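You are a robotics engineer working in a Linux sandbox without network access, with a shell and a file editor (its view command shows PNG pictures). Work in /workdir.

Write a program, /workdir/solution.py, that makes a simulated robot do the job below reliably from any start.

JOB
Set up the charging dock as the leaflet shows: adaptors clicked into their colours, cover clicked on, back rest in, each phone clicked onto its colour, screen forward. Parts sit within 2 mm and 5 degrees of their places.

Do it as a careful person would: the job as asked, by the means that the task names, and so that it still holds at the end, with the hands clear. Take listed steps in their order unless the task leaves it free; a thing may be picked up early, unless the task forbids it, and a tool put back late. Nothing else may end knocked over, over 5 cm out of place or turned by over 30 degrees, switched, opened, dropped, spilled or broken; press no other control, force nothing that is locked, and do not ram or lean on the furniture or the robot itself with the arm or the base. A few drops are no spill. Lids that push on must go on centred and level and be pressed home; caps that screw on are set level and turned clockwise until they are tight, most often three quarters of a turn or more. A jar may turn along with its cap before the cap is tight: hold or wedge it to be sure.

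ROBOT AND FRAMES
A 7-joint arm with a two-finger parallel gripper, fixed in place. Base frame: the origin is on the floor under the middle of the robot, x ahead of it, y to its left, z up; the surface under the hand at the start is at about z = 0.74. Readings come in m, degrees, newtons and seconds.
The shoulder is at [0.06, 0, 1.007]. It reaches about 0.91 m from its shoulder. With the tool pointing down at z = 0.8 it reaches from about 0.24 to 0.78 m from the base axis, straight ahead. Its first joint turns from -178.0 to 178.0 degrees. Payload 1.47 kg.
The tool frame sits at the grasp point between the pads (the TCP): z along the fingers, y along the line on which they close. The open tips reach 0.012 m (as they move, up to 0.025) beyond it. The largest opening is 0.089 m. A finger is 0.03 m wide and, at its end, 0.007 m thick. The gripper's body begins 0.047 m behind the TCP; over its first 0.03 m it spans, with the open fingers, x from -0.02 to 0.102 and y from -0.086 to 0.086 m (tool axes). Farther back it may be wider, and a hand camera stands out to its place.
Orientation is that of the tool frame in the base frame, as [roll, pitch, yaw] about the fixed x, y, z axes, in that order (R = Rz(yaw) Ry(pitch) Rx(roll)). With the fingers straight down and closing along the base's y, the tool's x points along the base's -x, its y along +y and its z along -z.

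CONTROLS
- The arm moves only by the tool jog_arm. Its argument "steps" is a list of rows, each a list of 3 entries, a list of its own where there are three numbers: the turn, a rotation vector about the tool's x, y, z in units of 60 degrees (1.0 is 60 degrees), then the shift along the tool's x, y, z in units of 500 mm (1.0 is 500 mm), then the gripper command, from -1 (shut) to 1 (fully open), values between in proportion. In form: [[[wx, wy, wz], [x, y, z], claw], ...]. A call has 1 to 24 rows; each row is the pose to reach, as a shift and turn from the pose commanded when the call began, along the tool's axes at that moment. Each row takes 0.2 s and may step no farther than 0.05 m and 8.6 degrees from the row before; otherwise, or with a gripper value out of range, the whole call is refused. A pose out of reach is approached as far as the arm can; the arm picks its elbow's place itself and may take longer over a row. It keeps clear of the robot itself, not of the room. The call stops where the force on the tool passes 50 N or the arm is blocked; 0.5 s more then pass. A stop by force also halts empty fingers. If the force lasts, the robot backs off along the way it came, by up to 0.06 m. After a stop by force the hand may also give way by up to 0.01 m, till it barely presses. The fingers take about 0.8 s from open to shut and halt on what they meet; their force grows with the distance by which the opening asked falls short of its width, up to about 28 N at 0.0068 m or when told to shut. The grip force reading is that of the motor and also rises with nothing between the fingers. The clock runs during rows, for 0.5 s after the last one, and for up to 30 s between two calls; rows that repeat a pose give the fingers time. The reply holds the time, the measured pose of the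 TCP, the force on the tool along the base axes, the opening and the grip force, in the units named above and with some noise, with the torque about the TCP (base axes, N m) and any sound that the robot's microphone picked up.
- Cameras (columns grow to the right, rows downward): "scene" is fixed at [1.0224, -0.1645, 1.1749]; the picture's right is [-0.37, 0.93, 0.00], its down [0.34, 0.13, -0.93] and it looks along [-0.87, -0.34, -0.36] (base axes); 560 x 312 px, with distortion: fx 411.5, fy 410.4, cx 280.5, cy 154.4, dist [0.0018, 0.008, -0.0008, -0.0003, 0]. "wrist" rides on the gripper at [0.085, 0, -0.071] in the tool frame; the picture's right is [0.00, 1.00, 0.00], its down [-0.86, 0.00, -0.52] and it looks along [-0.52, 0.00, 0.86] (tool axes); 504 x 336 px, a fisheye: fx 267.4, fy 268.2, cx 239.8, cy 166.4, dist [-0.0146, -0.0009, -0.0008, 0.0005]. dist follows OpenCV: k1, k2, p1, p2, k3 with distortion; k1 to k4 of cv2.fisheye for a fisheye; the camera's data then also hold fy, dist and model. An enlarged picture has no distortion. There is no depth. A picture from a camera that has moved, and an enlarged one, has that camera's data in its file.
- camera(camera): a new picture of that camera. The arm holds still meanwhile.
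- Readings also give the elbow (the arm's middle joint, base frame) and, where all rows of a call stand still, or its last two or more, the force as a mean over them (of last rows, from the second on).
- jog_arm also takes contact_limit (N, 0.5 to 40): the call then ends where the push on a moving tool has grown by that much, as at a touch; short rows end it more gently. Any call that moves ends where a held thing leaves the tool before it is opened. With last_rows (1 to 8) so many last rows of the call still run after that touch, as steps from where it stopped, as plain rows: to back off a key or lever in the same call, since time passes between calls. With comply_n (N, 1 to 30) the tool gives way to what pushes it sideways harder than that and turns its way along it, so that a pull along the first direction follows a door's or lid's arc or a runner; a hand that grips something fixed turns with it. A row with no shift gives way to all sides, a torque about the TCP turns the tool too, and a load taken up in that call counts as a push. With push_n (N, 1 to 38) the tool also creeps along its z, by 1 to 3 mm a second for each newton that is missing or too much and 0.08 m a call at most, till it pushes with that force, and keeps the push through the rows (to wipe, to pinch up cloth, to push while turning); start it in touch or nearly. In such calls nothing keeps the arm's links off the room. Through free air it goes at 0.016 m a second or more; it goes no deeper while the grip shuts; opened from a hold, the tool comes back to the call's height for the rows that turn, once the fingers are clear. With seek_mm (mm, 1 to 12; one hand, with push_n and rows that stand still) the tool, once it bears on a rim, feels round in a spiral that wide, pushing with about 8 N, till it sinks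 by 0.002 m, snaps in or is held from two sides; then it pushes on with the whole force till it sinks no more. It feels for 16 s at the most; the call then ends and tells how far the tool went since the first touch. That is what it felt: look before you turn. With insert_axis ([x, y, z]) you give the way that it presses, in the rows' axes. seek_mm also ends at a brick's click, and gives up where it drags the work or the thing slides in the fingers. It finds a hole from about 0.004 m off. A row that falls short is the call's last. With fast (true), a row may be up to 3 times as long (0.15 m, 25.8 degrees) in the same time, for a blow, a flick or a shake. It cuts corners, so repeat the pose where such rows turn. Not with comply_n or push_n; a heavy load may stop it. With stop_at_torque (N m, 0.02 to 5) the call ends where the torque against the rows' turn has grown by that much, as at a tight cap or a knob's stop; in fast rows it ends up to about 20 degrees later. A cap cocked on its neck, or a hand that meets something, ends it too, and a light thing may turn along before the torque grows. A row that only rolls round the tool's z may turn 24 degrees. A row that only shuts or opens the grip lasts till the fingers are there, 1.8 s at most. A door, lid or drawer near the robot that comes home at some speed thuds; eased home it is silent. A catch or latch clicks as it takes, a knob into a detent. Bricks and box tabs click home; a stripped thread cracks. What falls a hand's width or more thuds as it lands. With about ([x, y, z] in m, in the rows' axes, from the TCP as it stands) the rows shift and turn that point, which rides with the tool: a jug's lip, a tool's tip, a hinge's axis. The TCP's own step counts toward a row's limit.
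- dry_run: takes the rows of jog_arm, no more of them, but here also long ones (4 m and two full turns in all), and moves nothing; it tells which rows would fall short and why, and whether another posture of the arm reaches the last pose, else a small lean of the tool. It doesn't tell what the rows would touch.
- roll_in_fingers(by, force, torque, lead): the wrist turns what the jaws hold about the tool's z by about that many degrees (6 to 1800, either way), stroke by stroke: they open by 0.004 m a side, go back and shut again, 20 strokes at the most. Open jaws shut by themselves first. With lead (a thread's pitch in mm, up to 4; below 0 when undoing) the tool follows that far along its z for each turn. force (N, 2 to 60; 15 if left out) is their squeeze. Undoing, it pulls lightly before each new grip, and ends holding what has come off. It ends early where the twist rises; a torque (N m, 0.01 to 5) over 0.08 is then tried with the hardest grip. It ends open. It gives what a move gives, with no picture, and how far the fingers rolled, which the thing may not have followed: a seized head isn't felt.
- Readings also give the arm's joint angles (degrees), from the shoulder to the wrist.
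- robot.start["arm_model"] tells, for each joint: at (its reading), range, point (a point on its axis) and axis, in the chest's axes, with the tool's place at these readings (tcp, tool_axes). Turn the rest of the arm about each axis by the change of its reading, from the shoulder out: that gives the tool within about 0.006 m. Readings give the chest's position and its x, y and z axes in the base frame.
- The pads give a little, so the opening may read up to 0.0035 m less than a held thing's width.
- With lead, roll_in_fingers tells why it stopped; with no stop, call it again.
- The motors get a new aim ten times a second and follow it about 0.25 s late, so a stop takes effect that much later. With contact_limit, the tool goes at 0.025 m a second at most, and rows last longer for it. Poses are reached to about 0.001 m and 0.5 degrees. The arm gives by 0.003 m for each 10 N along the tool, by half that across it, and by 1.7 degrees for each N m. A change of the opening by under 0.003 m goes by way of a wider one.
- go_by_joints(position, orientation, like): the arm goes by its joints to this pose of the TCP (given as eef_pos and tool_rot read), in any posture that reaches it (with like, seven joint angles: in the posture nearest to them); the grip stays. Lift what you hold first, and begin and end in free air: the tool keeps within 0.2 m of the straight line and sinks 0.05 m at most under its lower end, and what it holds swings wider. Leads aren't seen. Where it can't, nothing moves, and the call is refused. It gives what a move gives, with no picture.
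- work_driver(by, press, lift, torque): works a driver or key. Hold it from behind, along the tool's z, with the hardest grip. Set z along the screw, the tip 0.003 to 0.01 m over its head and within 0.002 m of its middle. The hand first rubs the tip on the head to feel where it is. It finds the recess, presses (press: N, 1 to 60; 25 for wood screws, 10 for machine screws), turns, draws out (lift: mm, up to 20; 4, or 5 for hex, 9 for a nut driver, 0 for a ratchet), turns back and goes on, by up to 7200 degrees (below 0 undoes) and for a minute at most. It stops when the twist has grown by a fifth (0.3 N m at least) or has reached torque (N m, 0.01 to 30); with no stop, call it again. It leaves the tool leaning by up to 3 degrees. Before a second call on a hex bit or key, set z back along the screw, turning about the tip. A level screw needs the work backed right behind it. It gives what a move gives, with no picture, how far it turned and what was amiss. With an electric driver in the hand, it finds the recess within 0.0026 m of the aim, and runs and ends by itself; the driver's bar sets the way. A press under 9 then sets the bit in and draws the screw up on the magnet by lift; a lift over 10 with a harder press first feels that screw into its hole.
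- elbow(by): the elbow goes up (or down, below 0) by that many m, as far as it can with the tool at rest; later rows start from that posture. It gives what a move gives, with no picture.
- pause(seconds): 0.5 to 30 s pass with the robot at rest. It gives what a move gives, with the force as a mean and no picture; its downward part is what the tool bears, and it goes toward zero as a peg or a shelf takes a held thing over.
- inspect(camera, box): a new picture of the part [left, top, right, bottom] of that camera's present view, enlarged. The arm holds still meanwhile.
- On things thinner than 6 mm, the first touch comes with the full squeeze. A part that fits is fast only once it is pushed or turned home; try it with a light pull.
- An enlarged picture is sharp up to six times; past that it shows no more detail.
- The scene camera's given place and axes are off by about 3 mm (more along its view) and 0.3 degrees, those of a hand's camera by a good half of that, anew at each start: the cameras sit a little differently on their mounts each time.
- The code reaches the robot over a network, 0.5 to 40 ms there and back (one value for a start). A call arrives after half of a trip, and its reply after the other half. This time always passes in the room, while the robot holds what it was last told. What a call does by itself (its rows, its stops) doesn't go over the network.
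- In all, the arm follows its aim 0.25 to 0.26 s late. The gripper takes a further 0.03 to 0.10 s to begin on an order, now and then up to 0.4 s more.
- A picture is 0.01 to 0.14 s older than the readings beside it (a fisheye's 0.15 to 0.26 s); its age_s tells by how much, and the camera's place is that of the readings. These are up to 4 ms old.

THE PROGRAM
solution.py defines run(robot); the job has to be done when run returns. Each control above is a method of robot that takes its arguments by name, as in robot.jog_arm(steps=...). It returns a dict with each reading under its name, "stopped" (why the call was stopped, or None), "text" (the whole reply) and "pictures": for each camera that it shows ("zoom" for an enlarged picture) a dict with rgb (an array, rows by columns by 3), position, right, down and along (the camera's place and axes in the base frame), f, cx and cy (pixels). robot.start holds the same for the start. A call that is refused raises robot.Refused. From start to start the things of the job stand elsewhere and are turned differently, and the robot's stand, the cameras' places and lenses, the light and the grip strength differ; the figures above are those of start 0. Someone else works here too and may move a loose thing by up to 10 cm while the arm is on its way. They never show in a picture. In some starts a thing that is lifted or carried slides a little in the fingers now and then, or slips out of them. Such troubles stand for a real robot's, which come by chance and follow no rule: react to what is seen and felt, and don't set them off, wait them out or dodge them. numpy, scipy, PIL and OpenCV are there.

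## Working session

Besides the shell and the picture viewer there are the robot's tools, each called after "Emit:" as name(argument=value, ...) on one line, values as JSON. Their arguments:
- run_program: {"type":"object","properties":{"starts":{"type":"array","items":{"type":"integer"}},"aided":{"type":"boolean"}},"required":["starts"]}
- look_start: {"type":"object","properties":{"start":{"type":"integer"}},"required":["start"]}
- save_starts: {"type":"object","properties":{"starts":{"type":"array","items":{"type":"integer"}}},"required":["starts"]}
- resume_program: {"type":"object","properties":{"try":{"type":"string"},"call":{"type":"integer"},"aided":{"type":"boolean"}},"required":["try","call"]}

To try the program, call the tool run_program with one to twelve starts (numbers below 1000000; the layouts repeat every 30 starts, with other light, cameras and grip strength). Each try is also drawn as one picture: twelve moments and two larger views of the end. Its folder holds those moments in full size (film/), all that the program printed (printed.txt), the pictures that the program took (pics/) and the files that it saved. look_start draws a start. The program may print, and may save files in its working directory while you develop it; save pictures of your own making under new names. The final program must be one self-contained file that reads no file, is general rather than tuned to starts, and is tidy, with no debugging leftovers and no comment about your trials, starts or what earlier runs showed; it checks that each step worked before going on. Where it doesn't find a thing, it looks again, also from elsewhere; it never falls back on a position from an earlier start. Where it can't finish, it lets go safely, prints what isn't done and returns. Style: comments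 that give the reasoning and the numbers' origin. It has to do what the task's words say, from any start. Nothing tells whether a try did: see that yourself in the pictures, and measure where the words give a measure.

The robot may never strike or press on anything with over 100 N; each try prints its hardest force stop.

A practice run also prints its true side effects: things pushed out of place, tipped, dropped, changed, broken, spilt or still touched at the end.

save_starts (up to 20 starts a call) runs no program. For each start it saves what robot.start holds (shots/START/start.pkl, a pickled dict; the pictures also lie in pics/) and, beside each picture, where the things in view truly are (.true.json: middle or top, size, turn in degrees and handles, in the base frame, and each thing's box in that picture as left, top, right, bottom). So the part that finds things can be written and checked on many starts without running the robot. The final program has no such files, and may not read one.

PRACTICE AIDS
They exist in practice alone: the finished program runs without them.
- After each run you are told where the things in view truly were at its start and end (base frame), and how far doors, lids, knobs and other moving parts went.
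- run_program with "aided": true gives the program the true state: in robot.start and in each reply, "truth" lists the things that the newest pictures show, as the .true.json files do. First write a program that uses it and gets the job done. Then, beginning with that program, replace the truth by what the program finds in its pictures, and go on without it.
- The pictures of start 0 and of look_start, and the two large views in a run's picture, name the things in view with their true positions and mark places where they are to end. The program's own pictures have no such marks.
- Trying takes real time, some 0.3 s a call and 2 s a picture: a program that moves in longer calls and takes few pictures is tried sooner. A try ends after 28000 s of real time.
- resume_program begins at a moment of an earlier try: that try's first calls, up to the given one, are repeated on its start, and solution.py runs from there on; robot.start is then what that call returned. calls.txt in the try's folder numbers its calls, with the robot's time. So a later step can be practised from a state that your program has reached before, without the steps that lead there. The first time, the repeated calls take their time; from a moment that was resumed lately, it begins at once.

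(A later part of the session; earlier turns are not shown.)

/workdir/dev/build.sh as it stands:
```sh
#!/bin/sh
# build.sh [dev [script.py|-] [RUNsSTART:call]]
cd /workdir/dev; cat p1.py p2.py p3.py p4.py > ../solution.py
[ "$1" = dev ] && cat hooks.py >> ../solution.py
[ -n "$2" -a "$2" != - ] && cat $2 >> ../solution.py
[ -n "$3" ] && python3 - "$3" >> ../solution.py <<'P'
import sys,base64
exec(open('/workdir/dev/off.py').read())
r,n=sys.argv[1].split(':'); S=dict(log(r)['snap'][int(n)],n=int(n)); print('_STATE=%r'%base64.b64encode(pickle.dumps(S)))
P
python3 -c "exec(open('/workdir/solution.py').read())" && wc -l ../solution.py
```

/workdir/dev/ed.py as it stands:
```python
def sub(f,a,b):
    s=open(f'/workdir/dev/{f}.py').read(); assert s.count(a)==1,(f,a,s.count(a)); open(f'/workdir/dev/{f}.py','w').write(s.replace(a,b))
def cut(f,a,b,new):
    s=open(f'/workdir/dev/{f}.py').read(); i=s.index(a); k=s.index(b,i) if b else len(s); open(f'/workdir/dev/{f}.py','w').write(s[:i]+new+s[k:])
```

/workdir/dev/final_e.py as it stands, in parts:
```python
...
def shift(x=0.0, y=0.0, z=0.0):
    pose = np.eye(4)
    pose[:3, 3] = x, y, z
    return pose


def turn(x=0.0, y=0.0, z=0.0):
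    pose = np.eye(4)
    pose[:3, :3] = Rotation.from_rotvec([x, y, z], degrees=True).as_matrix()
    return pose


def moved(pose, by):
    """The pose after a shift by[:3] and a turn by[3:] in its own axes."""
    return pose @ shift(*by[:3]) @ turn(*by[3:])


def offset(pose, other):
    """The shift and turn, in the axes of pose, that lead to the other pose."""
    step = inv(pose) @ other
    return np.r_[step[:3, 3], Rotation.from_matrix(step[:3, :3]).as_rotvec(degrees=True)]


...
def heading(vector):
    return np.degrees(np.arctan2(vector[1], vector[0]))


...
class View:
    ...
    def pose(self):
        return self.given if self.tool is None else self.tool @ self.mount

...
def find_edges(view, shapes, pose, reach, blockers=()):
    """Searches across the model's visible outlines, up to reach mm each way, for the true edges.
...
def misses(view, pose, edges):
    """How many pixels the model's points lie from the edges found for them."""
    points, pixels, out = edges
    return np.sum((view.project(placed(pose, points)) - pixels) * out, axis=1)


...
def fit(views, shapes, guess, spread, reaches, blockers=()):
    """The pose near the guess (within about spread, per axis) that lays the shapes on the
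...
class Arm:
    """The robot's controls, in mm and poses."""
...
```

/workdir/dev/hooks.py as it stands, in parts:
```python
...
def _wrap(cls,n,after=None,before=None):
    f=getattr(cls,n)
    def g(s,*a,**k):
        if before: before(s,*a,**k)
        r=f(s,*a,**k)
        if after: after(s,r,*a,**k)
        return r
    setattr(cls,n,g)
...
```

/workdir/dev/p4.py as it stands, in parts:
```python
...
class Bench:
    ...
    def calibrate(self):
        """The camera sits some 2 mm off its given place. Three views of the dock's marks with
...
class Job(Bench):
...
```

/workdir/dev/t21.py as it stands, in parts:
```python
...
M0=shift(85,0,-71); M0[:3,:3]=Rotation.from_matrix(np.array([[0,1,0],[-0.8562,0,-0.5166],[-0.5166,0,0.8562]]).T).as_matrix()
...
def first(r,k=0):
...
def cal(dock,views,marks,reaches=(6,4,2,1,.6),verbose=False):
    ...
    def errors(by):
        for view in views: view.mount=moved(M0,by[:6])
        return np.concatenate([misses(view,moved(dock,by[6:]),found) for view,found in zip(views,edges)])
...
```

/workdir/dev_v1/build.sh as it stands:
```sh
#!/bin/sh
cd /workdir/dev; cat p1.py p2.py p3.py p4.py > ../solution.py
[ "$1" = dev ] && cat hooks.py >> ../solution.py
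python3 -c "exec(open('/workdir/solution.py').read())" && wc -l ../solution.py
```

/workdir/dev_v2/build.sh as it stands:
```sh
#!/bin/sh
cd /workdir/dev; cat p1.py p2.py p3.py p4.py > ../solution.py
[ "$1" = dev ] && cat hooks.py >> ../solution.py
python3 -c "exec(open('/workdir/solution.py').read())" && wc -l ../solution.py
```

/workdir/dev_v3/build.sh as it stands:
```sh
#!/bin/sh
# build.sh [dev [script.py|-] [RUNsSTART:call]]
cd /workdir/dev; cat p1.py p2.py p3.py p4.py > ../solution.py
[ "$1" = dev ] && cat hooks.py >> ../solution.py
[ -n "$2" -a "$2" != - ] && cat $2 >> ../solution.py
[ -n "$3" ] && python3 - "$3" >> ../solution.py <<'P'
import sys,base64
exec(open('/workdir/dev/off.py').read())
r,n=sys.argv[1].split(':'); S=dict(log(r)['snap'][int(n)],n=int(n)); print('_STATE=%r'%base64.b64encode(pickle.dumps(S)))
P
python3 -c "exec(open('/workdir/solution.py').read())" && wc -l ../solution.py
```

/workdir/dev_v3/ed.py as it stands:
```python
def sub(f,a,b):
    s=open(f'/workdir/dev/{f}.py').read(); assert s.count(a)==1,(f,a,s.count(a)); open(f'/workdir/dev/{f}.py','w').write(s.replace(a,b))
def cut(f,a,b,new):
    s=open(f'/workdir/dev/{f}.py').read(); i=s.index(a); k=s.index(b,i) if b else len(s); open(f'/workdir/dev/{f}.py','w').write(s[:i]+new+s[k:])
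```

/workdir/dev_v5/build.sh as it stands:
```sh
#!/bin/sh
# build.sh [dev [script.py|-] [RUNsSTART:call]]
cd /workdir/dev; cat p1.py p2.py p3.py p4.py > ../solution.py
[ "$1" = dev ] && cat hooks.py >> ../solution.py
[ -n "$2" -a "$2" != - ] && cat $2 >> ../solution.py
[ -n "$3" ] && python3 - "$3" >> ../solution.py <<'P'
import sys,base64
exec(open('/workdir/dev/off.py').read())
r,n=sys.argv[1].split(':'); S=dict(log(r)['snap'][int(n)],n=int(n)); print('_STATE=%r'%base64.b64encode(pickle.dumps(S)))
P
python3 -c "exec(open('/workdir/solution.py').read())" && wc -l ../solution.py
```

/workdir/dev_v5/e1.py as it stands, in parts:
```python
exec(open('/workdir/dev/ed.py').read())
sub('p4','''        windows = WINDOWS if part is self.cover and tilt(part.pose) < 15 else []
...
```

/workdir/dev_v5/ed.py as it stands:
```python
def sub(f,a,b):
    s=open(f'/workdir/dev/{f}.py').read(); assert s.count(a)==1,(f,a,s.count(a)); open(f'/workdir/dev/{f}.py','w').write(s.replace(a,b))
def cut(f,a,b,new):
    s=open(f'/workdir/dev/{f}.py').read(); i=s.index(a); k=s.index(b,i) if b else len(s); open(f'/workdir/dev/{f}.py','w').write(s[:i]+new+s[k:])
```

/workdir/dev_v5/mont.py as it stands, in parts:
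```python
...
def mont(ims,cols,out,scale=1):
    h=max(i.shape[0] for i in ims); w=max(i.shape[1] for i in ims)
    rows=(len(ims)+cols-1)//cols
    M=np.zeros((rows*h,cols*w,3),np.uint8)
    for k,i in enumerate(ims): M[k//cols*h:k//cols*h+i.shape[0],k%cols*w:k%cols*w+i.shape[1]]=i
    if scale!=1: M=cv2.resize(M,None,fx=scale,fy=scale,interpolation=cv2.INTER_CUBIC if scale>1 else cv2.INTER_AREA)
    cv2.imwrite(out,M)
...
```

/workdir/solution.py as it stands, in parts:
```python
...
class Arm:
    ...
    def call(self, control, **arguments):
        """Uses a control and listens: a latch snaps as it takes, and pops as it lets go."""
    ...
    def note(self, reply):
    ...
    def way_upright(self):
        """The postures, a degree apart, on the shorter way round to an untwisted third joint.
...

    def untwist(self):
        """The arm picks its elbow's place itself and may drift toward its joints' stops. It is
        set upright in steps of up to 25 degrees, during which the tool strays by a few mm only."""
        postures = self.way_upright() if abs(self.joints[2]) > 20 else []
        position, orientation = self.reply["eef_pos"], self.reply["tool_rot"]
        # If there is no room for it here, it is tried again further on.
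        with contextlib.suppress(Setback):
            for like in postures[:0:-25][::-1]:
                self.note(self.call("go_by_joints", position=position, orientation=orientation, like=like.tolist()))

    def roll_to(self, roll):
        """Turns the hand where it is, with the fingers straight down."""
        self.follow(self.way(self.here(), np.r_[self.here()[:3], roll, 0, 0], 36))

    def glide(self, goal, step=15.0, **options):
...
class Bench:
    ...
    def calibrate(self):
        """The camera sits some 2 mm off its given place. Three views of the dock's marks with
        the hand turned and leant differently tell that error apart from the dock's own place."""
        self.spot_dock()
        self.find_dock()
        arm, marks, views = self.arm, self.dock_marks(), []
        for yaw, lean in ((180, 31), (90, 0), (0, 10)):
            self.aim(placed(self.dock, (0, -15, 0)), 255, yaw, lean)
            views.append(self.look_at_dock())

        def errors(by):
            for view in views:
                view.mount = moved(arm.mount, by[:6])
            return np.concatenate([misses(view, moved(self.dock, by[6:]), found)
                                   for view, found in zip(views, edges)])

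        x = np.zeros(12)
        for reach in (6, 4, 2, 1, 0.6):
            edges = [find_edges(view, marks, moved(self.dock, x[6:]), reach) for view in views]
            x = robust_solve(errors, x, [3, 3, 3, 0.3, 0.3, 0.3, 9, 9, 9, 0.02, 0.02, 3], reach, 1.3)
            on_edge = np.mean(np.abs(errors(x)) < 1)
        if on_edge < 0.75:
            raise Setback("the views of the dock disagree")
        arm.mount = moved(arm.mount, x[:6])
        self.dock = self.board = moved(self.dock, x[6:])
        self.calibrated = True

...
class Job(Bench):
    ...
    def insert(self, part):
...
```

View /workdir/dev/a.png

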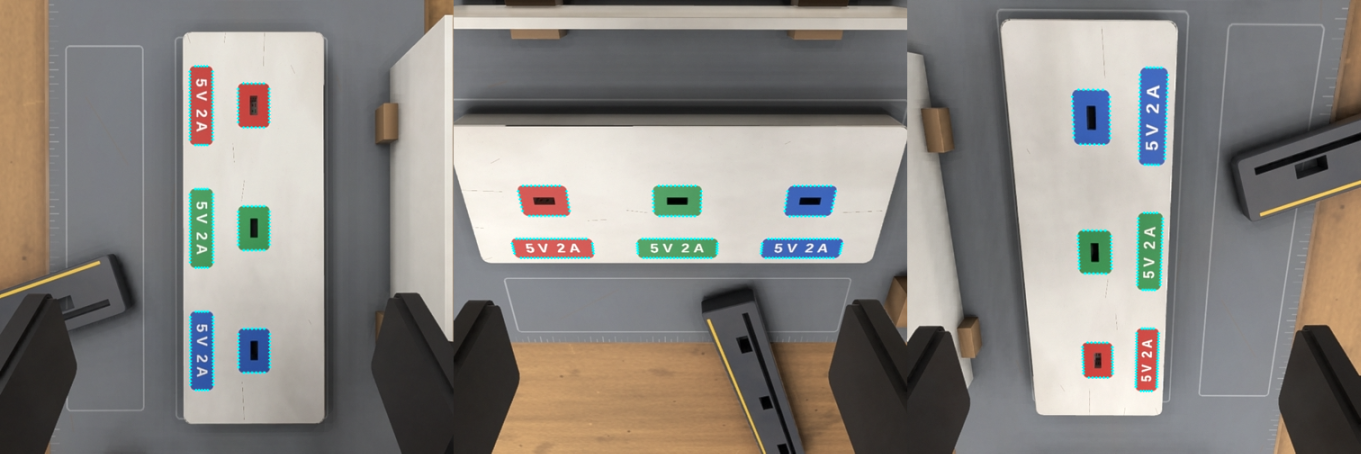

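```bash
cd /workdir; cat > dev/script.py <<'E'
def _lk2(s,v,*a): print('look',_N[0],'given-vs-pose',offset(v.given,v.pose).round(2).tolist(),s.joints.tolist())
_wrap(Arm,'look',_lk2)
_rs=robust_solve
def robust_solve(errors,start,*a):
    x=_rs(errors,start,*a)
    if len(x)==12: print(' x',x.round(2).tolist(),np.mean(np.abs(errors(x))<1))
    return x
def _run(robot):
    j=Job(Arm(robot)); print(j.arm.mount.round(3).tolist())
    for k in range(2):
        try: j.calibrate(); break
        except Setback as e: print(e)
E
sh dev/build.sh dev script.py
```

```text
1767 ../solution.py
```

Emit:
run_program(starts=[427], aided=true)

```text
start 427: the program ran to its end; ended at 23 s after 19 calls; force stops 0; side effects: none; picture: runs/082_start427/film.png
truly, at the start (base frame, m): white back rest middle [0.25, -0.646, 0.784], turned 180.0 degrees; red adaptor middle [0.465, -0.598, 0.766], turned 180.0 degrees; green adaptor middle [0.465, -0.478, 0.766], turned 180.0 degrees; blue adaptor middle [0.465, -0.538, 0.766], turned 180.0 degrees; dark dock cover middle [0.176, -0.346, 0.752], turned 109.0 degrees; red cased phone middle [-0.019, -0.616, 0.812], turned 180.0 degrees; green cased phone middle [0.055, -0.46, 0.812], turned 180.0 degrees; blue cased phone middle [0.018, -0.538, 0.812], turned 180.0 degrees; white charging dock middle [0.25, -0.548, 0.76], turned 180.0 degrees; grey work board middle [0.25, -0.538, 0.755], turned 180.0 degrees
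truly, at the end (base frame, m): white back rest middle [0.25, -0.646, 0.784], turned 180.0 degrees; red adaptor middle [0.465, -0.598, 0.766], turned 180.0 degrees; green adaptor middle [0.465, -0.478, 0.766], turned 180.0 degrees; blue adaptor middle [0.465, -0.538, 0.766], turned 180.0 degrees; dark dock cover middle [0.176, -0.346, 0.752], turned 109.0 degrees; red cased phone middle [-0.019, -0.616, 0.812], turned 180.0 degrees; green cased phone middle [0.055, -0.46, 0.812], turned 180.0 degrees; blue cased phone middle [0.018, -0.538, 0.812], turned 180.0 degrees; white charging dock middle [0.25, -0.548, 0.76], turned 180.0 degrees; grey work board middle [0.25, -0.538, 0.755], turned 180.0 degrees; dock leaflet middle [0.266, -0.801, 0.873], turned -177.0 degrees
look 6 given-vs-pose [-2.09, -0.5, 0.04, 0.09, 0.03, -0.0] [-78.1, 11.3, 2.5, 100.5, 20.8, 64.6, -83.5]
look 7 given-vs-pose [-2.09, -0.5, 0.04, 0.09, 0.03, -0.0] [-78.1, 11.3, 2.5, 100.5, 20.8, 64.6, -83.5]
look 10 given-vs-pose [-2.17, -0.5, 0.32, 0.06, 0.02, 0.04] [-85.5, 16.6, 1.2, 108.0, 37.1, 58.1, -105.4]
look 14 given-vs-pose [-1.2, 0.71, 0.66, 0.06, -0.09, 0.01] [-59.6, 29.3, -15.5, 86.2, 8.2, 65.5, 13.2]
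look 19 given-vs-pose [-0.15, -0.01, 0.3, -0.01, -0.02, -0.05] [-61.9, 21.0, -7.7, 96.7, -7.3, 66.1, 114.0]
calls 19 real 27
```

```bash
cd /workdir; cut -c1-220 runs/082*/log.txt
```

```text
[[0.001, -0.856, -0.517, 85.1], [1.0, 0.001, 0.0, -1.1], [0.0, -0.517, 0.856, -70.3], [0.0, 0.0, 0.0, 1.0]]
look 6 given-vs-pose [-2.09, -0.5, 0.04, 0.09, 0.03, -0.0] [-78.1, 11.3, 2.5, 100.5, 20.8, 64.6, -83.5]
look 7 given-vs-pose [-2.09, -0.5, 0.04, 0.09, 0.03, -0.0] [-78.1, 11.3, 2.5, 100.5, 20.8, 64.6, -83.5]
  [7] measure_dock dock share 1.00 d [1.4, 0.6, -1.2, -0.0, 0.0, 0.0] TRUE-ERR [-1.3, -3.7, -1.2, -0.0, 0.0, 0.1] tilt 0
look 10 given-vs-pose [-2.17, -0.5, 0.32, 0.06, 0.02, 0.04] [-85.5, 16.6, 1.2, 108.0, 37.1, 58.1, -105.4]
look 14 given-vs-pose [-1.2, 0.71, 0.66, 0.06, -0.09, 0.01] [-59.6, 29.3, -15.5, 86.2, 8.2, 65.5, 13.2]
    [16] untwist [-41.9, 23.8, -31.7, 96.7, 3.0, 65.8, 106.9] -> [-42.0, 23.8, -31.6, 96.5, 3.0, 65.9, 106.7]
    [17] untwist [-42.0, 23.8, -31.6, 96.5, 3.0, 65.9, 106.7] -> [-62.0, 20.9, -7.6, 96.7, -7.4, 66.1, 114.0]
look 19 given-vs-pose [-0.15, -0.01, 0.3, -0.01, -0.02, -0.05] [-61.9, 21.0, -7.7, 96.7, -7.3, 66.1, 114.0]
 x [-3.79, -1.35, 4.28, -0.26, 1.26, 0.6, 0.36, 1.84, -5.35, 0.0, -0.0, -0.74] 0.6587301587301587
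 x [3.2, 0.21, -0.67, -0.15, 0.08, 0.18, 1.29, 3.61, -0.32, 0.0, 0.0, -0.19] 0.9814814814814815
 x [3.27, 0.34, -0.7, -0.12, 0.06, 0.18, 1.31, 3.62, -0.27, 0.0, 0.0, -0.19] 1.0
 x [3.26, 0.35, -0.71, -0.12, 0.07, 0.17, 1.31, 3.61, -0.27, 0.0, 0.0, -0.18] 1.0
 x [3.25, 0.37, -0.73, -0.12, 0.07, 0.15, 1.3, 3.61, -0.27, 0.0, 0.0, -0.16] 1.0
[19] calibrated [3.25, 0.37, -0.73, -0.12, 0.07, 0.15] TRUE-ERR [-0.0, -0.1, -0.3, 0.0, 0.0, -0.0] tilt 0
calls 19 real 27
```

```bash
cd /workdir; nproc; cat > dev/t22.py <<'E'
exec(open('/workdir/dev/t21.py').read().split("if __name__")[0])
from multiprocessing import Pool
SP=[3,3,3,.3,.3,.3,9,9,9,.02,.02,3]
def cal2(dock,views,marks,reaches):
    for v in views: v.mount=M0
    edges=[find_edges(v,marks,fit([v],marks,dock,[6,6,6,.05,.05,2],reaches)[0],1) for v in views]
    def errors(by):
        for view in views: view.mount=moved(M0,by[:6])
        return np.concatenate([misses(view,moved(dock,by[6:]),found) for view,found in zip(views,edges)])
    x=np.zeros(12)
    for reach in (20,2,.6): x=robust_solve(errors,x,SP,reach,1.3)
    return x,np.mean(np.abs(errors(x))<1)
def one(r):
    rng=np.random.default_rng(int(r.split('start')[1])); out=[]
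    try: d,vs,m=first(r)
    except Exception as e: return []
    x0,on=cal(d,vs,m)
    if on<.9: print('base fails',r); return []
    true=moved(M0,x0[:6]); D=moved(d,x0[6:]); poses=[v.tool@true for v in vs]
    for k in range(3):
        e=np.r_[rng.normal(0,3.2,3),rng.normal(0,.3,3)]
        for v,P in zip(vs,poses): v.tool=P@inv(moved(M0,e))
        vs[0].mount=M0; p=D.copy(); p=vs[0].pose@inv(poses[0])@D
        eye=vs[0].pose[:3,3]; c=eye+(p[:3,3]-eye)*(772-eye[2])/(p[2,3]-eye[2]); g=shift(*c)@turn(z=heading(p[:,0]))
        row=[norm(e[:2])]
        for f in (lambda:cal(g,vs,m),lambda:cal(g,vs,m,(12,9,6,4,2,1,.6)),lambda:cal(g,vs,m,(16,12,9,6,4,2,1,.6)),lambda:cal2(g,vs,m,(12,8,5,3,1.5,.7)),lambda:cal2(g,vs,m,(18,12,8,5,3,1.5,.7))):
            x,on=f(); row.append(on>.75 and norm(offset(D,moved(g,x[6:]))[:2])<.6)
        out.append(row)
    return out
if __name__=='__main__':
    rs=sorted(glob.glob('/workdir/runs/0[78][136]_start[34]*'))
    R=np.array(sum(Pool(4).map(one,rs),[]),float); print(len(R))
    for a,b in ((0,2),(2,3),(3,4),(4,5.5),(5.5,7),(7,20)):
        s=(R[:,0]>a)&(R[:,0]<=b); print(a,b,s.sum(),R[s,1:].mean(0))
E
time OMP_NUM_THREADS=1 OPENBLAS_NUM_THREADS=1 python3 dev/t22.py
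```

```text
2
108
0 2 14 [1. 1. 1. 1. 1.]
2 3 23 [0.91 1.   1.   1.   1.  ]
3 4 19 [0.79 1.   1.   1.   1.  ]
4 5.5 24 [0.54 0.96 1.   0.96 1.  ]
5.5 7 12 [0.42 0.75 1.   0.75 1.  ]
7 20 16 [0.06 0.56 0.94 0.69 0.94]
real	2m18.988s
user	4m34.079s
sys	0m0.449s
```

```bash
cd /workdir; python3 - <<'E'
exec(open('dev/ed.py').read())
sub('p4','''        x = np.zeros(12)
        for reach in (6, 4, 2, 1, 0.6):
''','''        # With the hand turned round the error shows twice over, so the search begins wide.
        x = np.zeros(12)
        for reach in (16, 12, 9, 6, 4, 2, 1, 0.6):
''')
cut('p3','    def untwist(self):','    def roll_to(self, roll):','''    def untwist(self):
        """The arm picks its elbow's place itself and may drift toward its joints' stops. It is
        set upright in steps of up to 30 degrees, during which the tool strays by a few mm only."""
        postures = self.way_upright() if abs(self.joints[2]) > 20 else []
        if not postures:
            return
        position, orientation = self.reply["eef_pos"], self.reply["tool_rot"]
        # If there is no room for it here, it is tried again further on.
        with contextlib.suppress(Setback):
            for step in np.array_split(postures, len(postures) // 30 + 1):
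                self.note(self.call("go_by_joints", position=position, orientation=orientation,
                                    like=step[-1].tolist()))

''')
E
sh dev/build.sh; cp solution.py dev/final_f.py; python3 -m pyflakes solution.py 2>&1 | head; awk 'length>120' solution.py | wc -l
```

```text
1600 ../solution.py
python3.13: No module named pyflakes
0
```

Emit:
run_program(starts=[450,451,452,453,454,455,456,457,459,462,471,474])

```text
start 450: the program ran to its end; ended at 480 s after 391 calls; force stops 0; side effects: none; picture: runs/083_start450/film.png
truly, at the start (base frame, m): white back rest middle [0.35, -0.646, 0.784], turned 180.0 degrees; red adaptor middle [0.565, -0.598, 0.766], turned -180.0 degrees; green adaptor middle [0.565, -0.478, 0.766], turned 180.0 degrees; blue adaptor middle [0.565, -0.538, 0.766], turned -180.0 degrees; dark dock cover middle [0.419, -0.426, 0.755], turned 173.0 degrees; red cased phone middle [0.081, -0.616, 0.812], turned -180.0 degrees; green cased phone middle [0.155, -0.46, 0.812], turned -180.0 degrees; blue cased phone middle [0.118, -0.538, 0.812], turned -180.0 degrees
truly, at the end (base frame, m): white back rest middle [0.351, -0.556, 0.81], turned -180.0 degrees; dark dock cover middle [0.35, -0.546, 0.779], turned -180.0 degrees; red cased phone middle [0.428, -0.548, 0.847], turned 180.0 degrees; green cased phone middle [0.35, -0.548, 0.847], turned -180.0 degrees; blue cased phone middle [0.272, -0.548, 0.847], turned -180.0 degrees; white charging dock middle [0.35, -0.548, 0.76], turned -180.0 degrees; grey work board middle [0.35, -0.538, 0.755], turned 180.0 degrees; dock leaflet middle [0.289, -0.79, 0.873], turned -179.0 degrees

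start 451: the program ran to its end; ended at 454 s after 368 calls; force stops 0; side effects: none; picture: runs/083_start451/film.png
truly, at the start (base frame, m): white back rest middle [0.3, -0.646, 0.784], turned -180.0 degrees; red adaptor middle [0.515, -0.598, 0.766], turned -180.0 degrees; green adaptor middle [0.515, -0.478, 0.766], turned 180.0 degrees; blue adaptor middle [0.515, -0.538, 0.766], turned -180.0 degrees; dark dock cover middle [0.34, -0.372, 0.752], turned -165.0 degrees; red cased phone middle [0.031, -0.616, 0.812], turned -180.0 degrees; green cased phone middle [0.105, -0.46, 0.812], turned -180.0 degrees; blue cased phone middle [0.068, -0.538, 0.812], turned -180.0 degrees; white charging dock middle [0.3, -0.548, 0.76], turned -180.0 degrees; grey work board middle [0.3, -0.538, 0.755], turned -180.0 degrees
truly, at the end (base frame, m): white back rest middle [0.301, -0.556, 0.81], turned -180.0 degrees; dark dock cover middle [0.3, -0.546, 0.779], turned -180.0 degrees; red cased phone middle [0.378, -0.548, 0.847], turned -180.0 degrees; green cased phone middle [0.3, -0.548, 0.847], turned -180.0 degrees; blue cased phone middle [0.222, -0.548, 0.847], turned -180.0 degrees; white charging dock middle [0.3, -0.548, 0.76], turned -180.0 degrees; grey work board middle [0.3, -0.538, 0.755], turned 180.0 degrees; dock leaflet middle [0.31, -0.807, 0.873], turned 178.0 degrees

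start 452: the program ran to its end; ended at 454 s after 372 calls; force stops 0; side effects: none; picture: runs/083_start452/film.png
truly, at the start (base frame, m): white back rest middle [0.2, -0.646, 0.784], turned 180.0 degrees; red adaptor middle [0.415, -0.598, 0.766], turned 180.0 degrees; green adaptor middle [0.415, -0.478, 0.766], turned 180.0 degrees; blue adaptor middle [0.415, -0.538, 0.766], turned 180.0 degrees; dark dock cover middle [0.188, -0.376, 0.752], turned -11.0 degrees; red cased phone middle [-0.069, -0.616, 0.812], turned 180.0 degrees; green cased phone middle [0.005, -0.46, 0.812], turned 180.0 degrees; blue cased phone middle [-0.032, -0.538, 0.812], turned 180.0 degrees; white charging dock middle [0.2, -0.548, 0.76], turned 180.0 degrees; grey work board middle [0.2, -0.538, 0.755], turned 180.0 degrees
truly, at the end (base frame, m): white back rest middle [0.2, -0.556, 0.81], turned 180.0 degrees; dark dock cover middle [0.2, -0.546, 0.779], turned 180.0 degrees; red cased phone middle [0.278, -0.548, 0.847], turned -180.0 degrees; green cased phone middle [0.2, -0.548, 0.847], turned -180.0 degrees; blue cased phone middle [0.122, -0.548, 0.847], turned -180.0 degrees; white charging dock middle [0.2, -0.548, 0.76], turned 180.0 degrees; grey work board middle [0.2, -0.538, 0.755], turned -180.0 degrees; dock leaflet middle [0.124, -0.801, 0.873], turned -176.0 degrees

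start 453: the program ran to its end; ended at 527 s after 418 calls; force stops 0; side effects: none; picture: runs/083_start453/film.png
truly, at the start (base frame, m): white back rest middle [0.696, 0.15, 0.784], turned -90.0 degrees; red adaptor middle [0.648, 0.365, 0.766], turned -90.0 degrees; green adaptor middle [0.528, 0.365, 0.766], turned -90.0 degrees; blue adaptor middle [0.588, 0.365, 0.766], turned -90.0 degrees; dark dock cover middle [0.415, 0.087, 0.753], turned 149.0 degrees; red cased phone middle [0.666, -0.119, 0.812], turned -90.0 degrees; green cased phone middle [0.51, -0.045, 0.812], turned -90.0 degrees; blue cased phone middle [0.588, -0.082, 0.812], turned -90.0 degrees
truly, at the end (base frame, m): white back rest middle [0.606, 0.15, 0.81], turned -90.0 degrees; dark dock cover middle [0.596, 0.15, 0.779], turned -90.0 degrees; red cased phone middle [0.598, 0.228, 0.847], turned -90.0 degrees; green cased phone middle [0.598, 0.15, 0.847], turned -90.0 degrees; blue cased phone middle [0.598, 0.072, 0.847], turned -90.0 degrees; white charging dock middle [0.598, 0.15, 0.76], turned -90.0 degrees; grey work board middle [0.588, 0.15, 0.755], turned -90.0 degrees; dock leaflet middle [0.851, 0.084, 0.873], turned -90.0 degrees
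dark cover, attempt 1: it is not where it was

start 454: the program ran to its end; ended at 516 s after 410 calls; force stops 0; side effects: none; picture: runs/083_start454/film.png
truly, at the start (base frame, m): white back rest middle [0.696, 0.25, 0.784], turned -90.0 degrees; red adaptor middle [0.648, 0.465, 0.766], turned -90.0 degrees; green adaptor middle [0.528, 0.465, 0.766], turned -90.0 degrees; blue adaptor middle [0.588, 0.465, 0.766], turned -90.0 degrees; dark dock cover middle [0.403, 0.283, 0.752], turned 136.0 degrees; red cased phone middle [0.666, -0.019, 0.812], turned -90.0 degrees; green cased phone middle [0.51, 0.055, 0.812], turned -90.0 degrees; blue cased phone middle [0.588, 0.018, 0.812], turned -90.0 degrees; white charging dock middle [0.598, 0.25, 0.76], turned -90.0 degrees; grey work board middle [0.588, 0.25, 0.755], turned -90.0 degrees
truly, at the end (base frame, m): white back rest middle [0.606, 0.251, 0.81], turned -90.0 degrees; dark dock cover middle [0.596, 0.25, 0.779], turned -90.0 degrees; red cased phone middle [0.598, 0.328, 0.847], turned -90.0 degrees; green cased phone middle [0.598, 0.25, 0.847], turned -90.0 degrees; blue cased phone middle [0.598, 0.172, 0.847], turned -90.0 degrees; white charging dock middle [0.598, 0.25, 0.76], turned -90.0 degrees; grey work board middle [0.588, 0.25, 0.755], turned -90.0 degrees; dock leaflet middle [0.859, 0.263, 0.873], turned -93.0 degrees
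red phone, attempt 1: it was not held well

start 455: the program ran to its end; ended at 717 s after 568 calls; force stops 0; side effects: none; picture: runs/083_start455/film.png
truly, at the start (base frame, m): white back rest middle [0.696, 0.05, 0.784], turned -90.0 degrees; red adaptor middle [0.648, 0.265, 0.766], turned -90.0 degrees; green adaptor middle [0.528, 0.265, 0.766], turned -90.0 degrees; blue adaptor middle [0.588, 0.265, 0.766], turned -90.0 degrees; dark dock cover middle [0.588, 0.348, 0.755], turned -167.0 degrees; red cased phone middle [0.666, -0.219, 0.812], turned -90.0 degrees; green cased phone middle [0.51, -0.145, 0.812], turned -90.0 degrees; blue cased phone middle [0.588, -0.182, 0.812], turned -90.0 degrees; white charging dock middle [0.598, 0.05, 0.76], turned -90.0 degrees; grey work board middle [0.588, 0.05, 0.755], turned -90.0 degrees; dock leaflet middle [0.853, 0.096, 0.873], turned -93.0 degrees
truly, at the end (base frame, m): white back rest middle [0.606, 0.05, 0.81], turned -90.0 degrees; dark dock cover middle [0.596, 0.05, 0.779], turned -90.0 degrees; red cased phone middle [0.598, 0.128, 0.847], turned -90.0 degrees; green cased phone middle [0.598, 0.05, 0.847], turned -90.0 degrees; blue cased phone middle [0.598, -0.028, 0.847], turned -90.0 degrees; white charging dock middle [0.598, 0.05, 0.76], turned -90.0 degrees; grey work board middle [0.588, 0.05, 0.755], turned -90.0 degrees; dock leaflet middle [0.853, 0.096, 0.873], turned -93.0 degrees
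blue adaptor, attempt 1: the arm did not get through
blue adaptor, attempt 2: the arm did not get through
blue adaptor, attempt 3: it first had to be set right
red phone, attempt 1: it was not held well

start 456: the program ran to its end; ended at 454 s after 377 calls; force stops 0; side effects: none; picture: runs/083_start456/film.png
truly, at the start (base frame, m): white back rest middle [0.746, 0.15, 0.784], turned -90.0 degrees; red adaptor middle [0.698, 0.365, 0.766], turned -90.0 degrees; green adaptor middle [0.578, 0.365, 0.766], turned -90.0 degrees; blue adaptor middle [0.638, 0.365, 0.766], turned -90.0 degrees; dark dock cover middle [0.462, 0.109, 0.752], turned -124.0 degrees; red cased phone middle [0.716, -0.119, 0.812], turned -90.0 degrees; green cased phone middle [0.56, -0.045, 0.812], turned -90.0 degrees; blue cased phone middle [0.638, -0.082, 0.812], turned -90.0 degrees
truly, at the end (base frame, m): white back rest middle [0.657, 0.149, 0.81], turned -90.0 degrees; dark dock cover middle [0.646, 0.15, 0.779], turned -90.0 degrees; red cased phone middle [0.648, 0.228, 0.847], turned -90.0 degrees; green cased phone middle [0.648, 0.15, 0.847], turned -90.0 degrees; blue cased phone middle [0.648, 0.072, 0.847], turned -90.0 degrees; white charging dock middle [0.648, 0.15, 0.76], turned -90.0 degrees; grey work board middle [0.638, 0.15, 0.755], turned -90.0 degrees; dock leaflet middle [0.917, 0.115, 0.873], turned -88.0 degrees

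start 457: the program ran to its end; ended at 463 s after 374 calls; force stops 0; side effects: none; picture: runs/083_start457/film.png
truly, at the start (base frame, m): white back rest middle [0.25, -0.646, 0.784], turned 180.0 degrees; red adaptor middle [0.465, -0.598, 0.766], turned 180.0 degrees; green adaptor middle [0.465, -0.478, 0.766], turned 180.0 degrees; blue adaptor middle [0.465, -0.538, 0.766], turned 180.0 degrees; dark dock cover middle [0.176, -0.346, 0.752], turned 109.0 degrees; red cased phone middle [-0.019, -0.616, 0.812], turned 180.0 degrees; green cased phone middle [0.055, -0.46, 0.812], turned 180.0 degrees; blue cased phone middle [0.018, -0.538, 0.812], turned 180.0 degrees
truly, at the end (base frame, m): white back rest middle [0.249, -0.556, 0.81], turned 180.0 degrees; dark dock cover middle [0.25, -0.546, 0.779], turned 180.0 degrees; red cased phone middle [0.328, -0.548, 0.847], turned 180.0 degrees; green cased phone middle [0.25, -0.548, 0.847], turned 180.0 degrees; blue cased phone middle [0.172, -0.548, 0.847], turned -180.0 degrees; white charging dock middle [0.25, -0.548, 0.76], turned 180.0 degrees; grey work board middle [0.25, -0.538, 0.755], turned 180.0 degrees; dock leaflet middle [0.266, -0.801, 0.873], turned -177.0 degrees

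start 459: the program ran to its end; ended at 506 s after 414 calls; force stops 0; side effects: none; picture: runs/083_start459/film.png
truly, at the start (base frame, m): white back rest middle [0.696, 0.25, 0.784], turned -90.0 degrees; red adaptor middle [0.648, 0.465, 0.766], turned -90.0 degrees; green adaptor middle [0.528, 0.465, 0.766], turned -90.0 degrees; blue adaptor middle [0.588, 0.465, 0.766], turned -90.0 degrees; dark dock cover middle [0.414, 0.253, 0.753], turned -172.0 degrees; red cased phone middle [0.666, -0.019, 0.812], turned -90.0 degrees; green cased phone middle [0.51, 0.055, 0.812], turned -90.0 degrees; blue cased phone middle [0.588, 0.018, 0.812], turned -90.0 degrees; white charging dock middle [0.598, 0.25, 0.76], turned -90.0 degrees; grey work board middle [0.588, 0.25, 0.755], turned -90.0 degrees
truly, at the end (base frame, m): white back rest middle [0.606, 0.25, 0.81], turned -90.0 degrees; dark dock cover middle [0.596, 0.25, 0.779], turned -90.0 degrees; red cased phone middle [0.598, 0.328, 0.847], turned -90.0 degrees; green cased phone middle [0.598, 0.25, 0.847], turned -90.0 degrees; blue cased phone middle [0.598, 0.172, 0.847], turned -90.0 degrees; white charging dock middle [0.598, 0.25, 0.76], turned -90.0 degrees; grey work board middle [0.588, 0.25, 0.755], turned -90.0 degrees; dock leaflet middle [0.856, 0.314, 0.873], turned -94.0 degrees
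blue adaptor, attempt 1: the arm did not get through

start 462: the program ran to its end; ended at 460 s after 371 calls; force stops 0; side effects: none; picture: runs/083_start462/film.png
truly, at the start (base frame, m): white back rest middle [0.746, 0.2, 0.784], turned -90.0 degrees; red adaptor middle [0.698, 0.415, 0.766], turned -90.0 degrees; green adaptor middle [0.578, 0.415, 0.766], turned -90.0 degrees; blue adaptor middle [0.638, 0.415, 0.766], turned -90.0 degrees; dark dock cover middle [0.474, 0.24, 0.753], turned 145.0 degrees; red cased phone middle [0.716, -0.069, 0.812], turned -90.0 degrees; green cased phone middle [0.56, 0.005, 0.812], turned -90.0 degrees; blue cased phone middle [0.638, -0.032, 0.812], turned -90.0 degrees; white charging dock middle [0.648, 0.2, 0.76], turned -90.0 degrees; grey work board middle [0.638, 0.2, 0.755], turned -90.0 degrees
truly, at the end (base frame, m): white back rest middle [0.656, 0.2, 0.81], turned -90.0 degrees; dark dock cover middle [0.646, 0.2, 0.779], turned -90.0 degrees; red cased phone middle [0.648, 0.278, 0.847], turned -90.0 degrees; green cased phone middle [0.648, 0.2, 0.847], turned -90.0 degrees; blue cased phone middle [0.648, 0.122, 0.847], turned -90.0 degrees; white charging dock middle [0.648, 0.2, 0.76], turned -90.0 degrees; grey work board middle [0.638, 0.2, 0.755], turned -90.0 degrees; dock leaflet middle [0.896, 0.195, 0.873], turned -93.0 degrees

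start 471: the program ran to its end; ended at 441 s after 364 calls; force stops 0; side effects: none; picture: runs/083_start471/film.png
truly, at the start (base frame, m): white back rest middle [0.696, 0.25, 0.784], turned -90.0 degrees; red adaptor middle [0.648, 0.465, 0.766], turned -90.0 degrees; green adaptor middle [0.528, 0.465, 0.766], turned -90.0 degrees; blue adaptor middle [0.588, 0.465, 0.766], turned -90.0 degrees; dark dock cover middle [0.403, 0.256, 0.752], turned -131.0 degrees; red cased phone middle [0.666, -0.019, 0.812], turned -90.0 degrees; green cased phone middle [0.51, 0.055, 0.812], turned -90.0 degrees; blue cased phone middle [0.588, 0.018, 0.812], turned -90.0 degrees; white charging dock middle [0.598, 0.25, 0.76], turned -90.0 degrees; grey work board middle [0.588, 0.25, 0.755], turned -90.0 degrees
truly, at the end (base frame, m): white back rest middle [0.607, 0.251, 0.81], turned -90.0 degrees; dark dock cover middle [0.596, 0.25, 0.779], turned -90.0 degrees; red cased phone middle [0.598, 0.328, 0.847], turned -90.0 degrees; green cased phone middle [0.598, 0.25, 0.847], turned -90.0 degrees; blue cased phone middle [0.598, 0.172, 0.847], turned -90.0 degrees; white charging dock middle [0.598, 0.25, 0.76], turned -90.0 degrees; grey work board middle [0.588, 0.25, 0.755], turned -90.0 degrees; dock leaflet middle [0.861, 0.302, 0.873], turned -88.0 degrees

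start 474: the program ran to its end; ended at 546 s after 453 calls; force stops 0; side effects: none; picture: runs/083_start474/film.png
truly, at the start (base frame, m): white back rest middle [0.3, -0.646, 0.784], turned 180.0 degrees; red adaptor middle [0.515, -0.598, 0.766], turned -180.0 degrees; green adaptor middle [0.515, -0.478, 0.766], turned 180.0 degrees; blue adaptor middle [0.515, -0.538, 0.766], turned -180.0 degrees; dark dock cover middle [0.314, -0.417, 0.755], turned -170.0 degrees; red cased phone middle [0.031, -0.616, 0.812], turned -180.0 degrees; green cased phone middle [0.105, -0.46, 0.812], turned -180.0 degrees; blue cased phone middle [0.068, -0.538, 0.812], turned -180.0 degrees; white charging dock middle [0.3, -0.548, 0.76], turned 180.0 degrees; grey work board middle [0.3, -0.538, 0.755], turned 180.0 degrees
truly, at the end (base frame, m): white back rest middle [0.301, -0.556, 0.81], turned -180.0 degrees; dark dock cover middle [0.3, -0.546, 0.779], turned -180.0 degrees; red cased phone middle [0.378, -0.548, 0.847], turned -180.0 degrees; green cased phone middle [0.3, -0.548, 0.847], turned -180.0 degrees; blue cased phone middle [0.222, -0.548, 0.847], turned -180.0 degrees; white charging dock middle [0.3, -0.548, 0.76], turned -180.0 degrees; grey work board middle [0.3, -0.538, 0.755], turned -180.0 degrees; dock leaflet middle [0.368, -0.793, 0.873], turned -179.0 degrees
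blue adaptor, attempt 1: the arm did not get through
green phone, attempt 1: it was not held well
```

```bash
cd /workdir; cmp solution.py dev/final_f.py && echo same; python3 - <<'E'
import cv2,glob,sys
sys.path.insert(0,'dev'); from mont import mont
ims=[]
for r in sorted(glob.glob('runs/083_start*')):
    im=cv2.imread(r+'/film.png')[600:1000,0:640].copy(); cv2.putText(im,r[-3:],(5,18),0,0.6,(0,255,255),2); ims.append(im)
mont(ims,3,'dev/a.png',0.9)
E
ls runs/083_start455/film
```

```text
same
00_0s.png
01_28s.png
02_52s.png
03_91s.png
04_129s.png
05_178s.png
06_222s.png
07_313s.png
08_435s.png
09_572s.png
10_635s.png
11_717s.png
```

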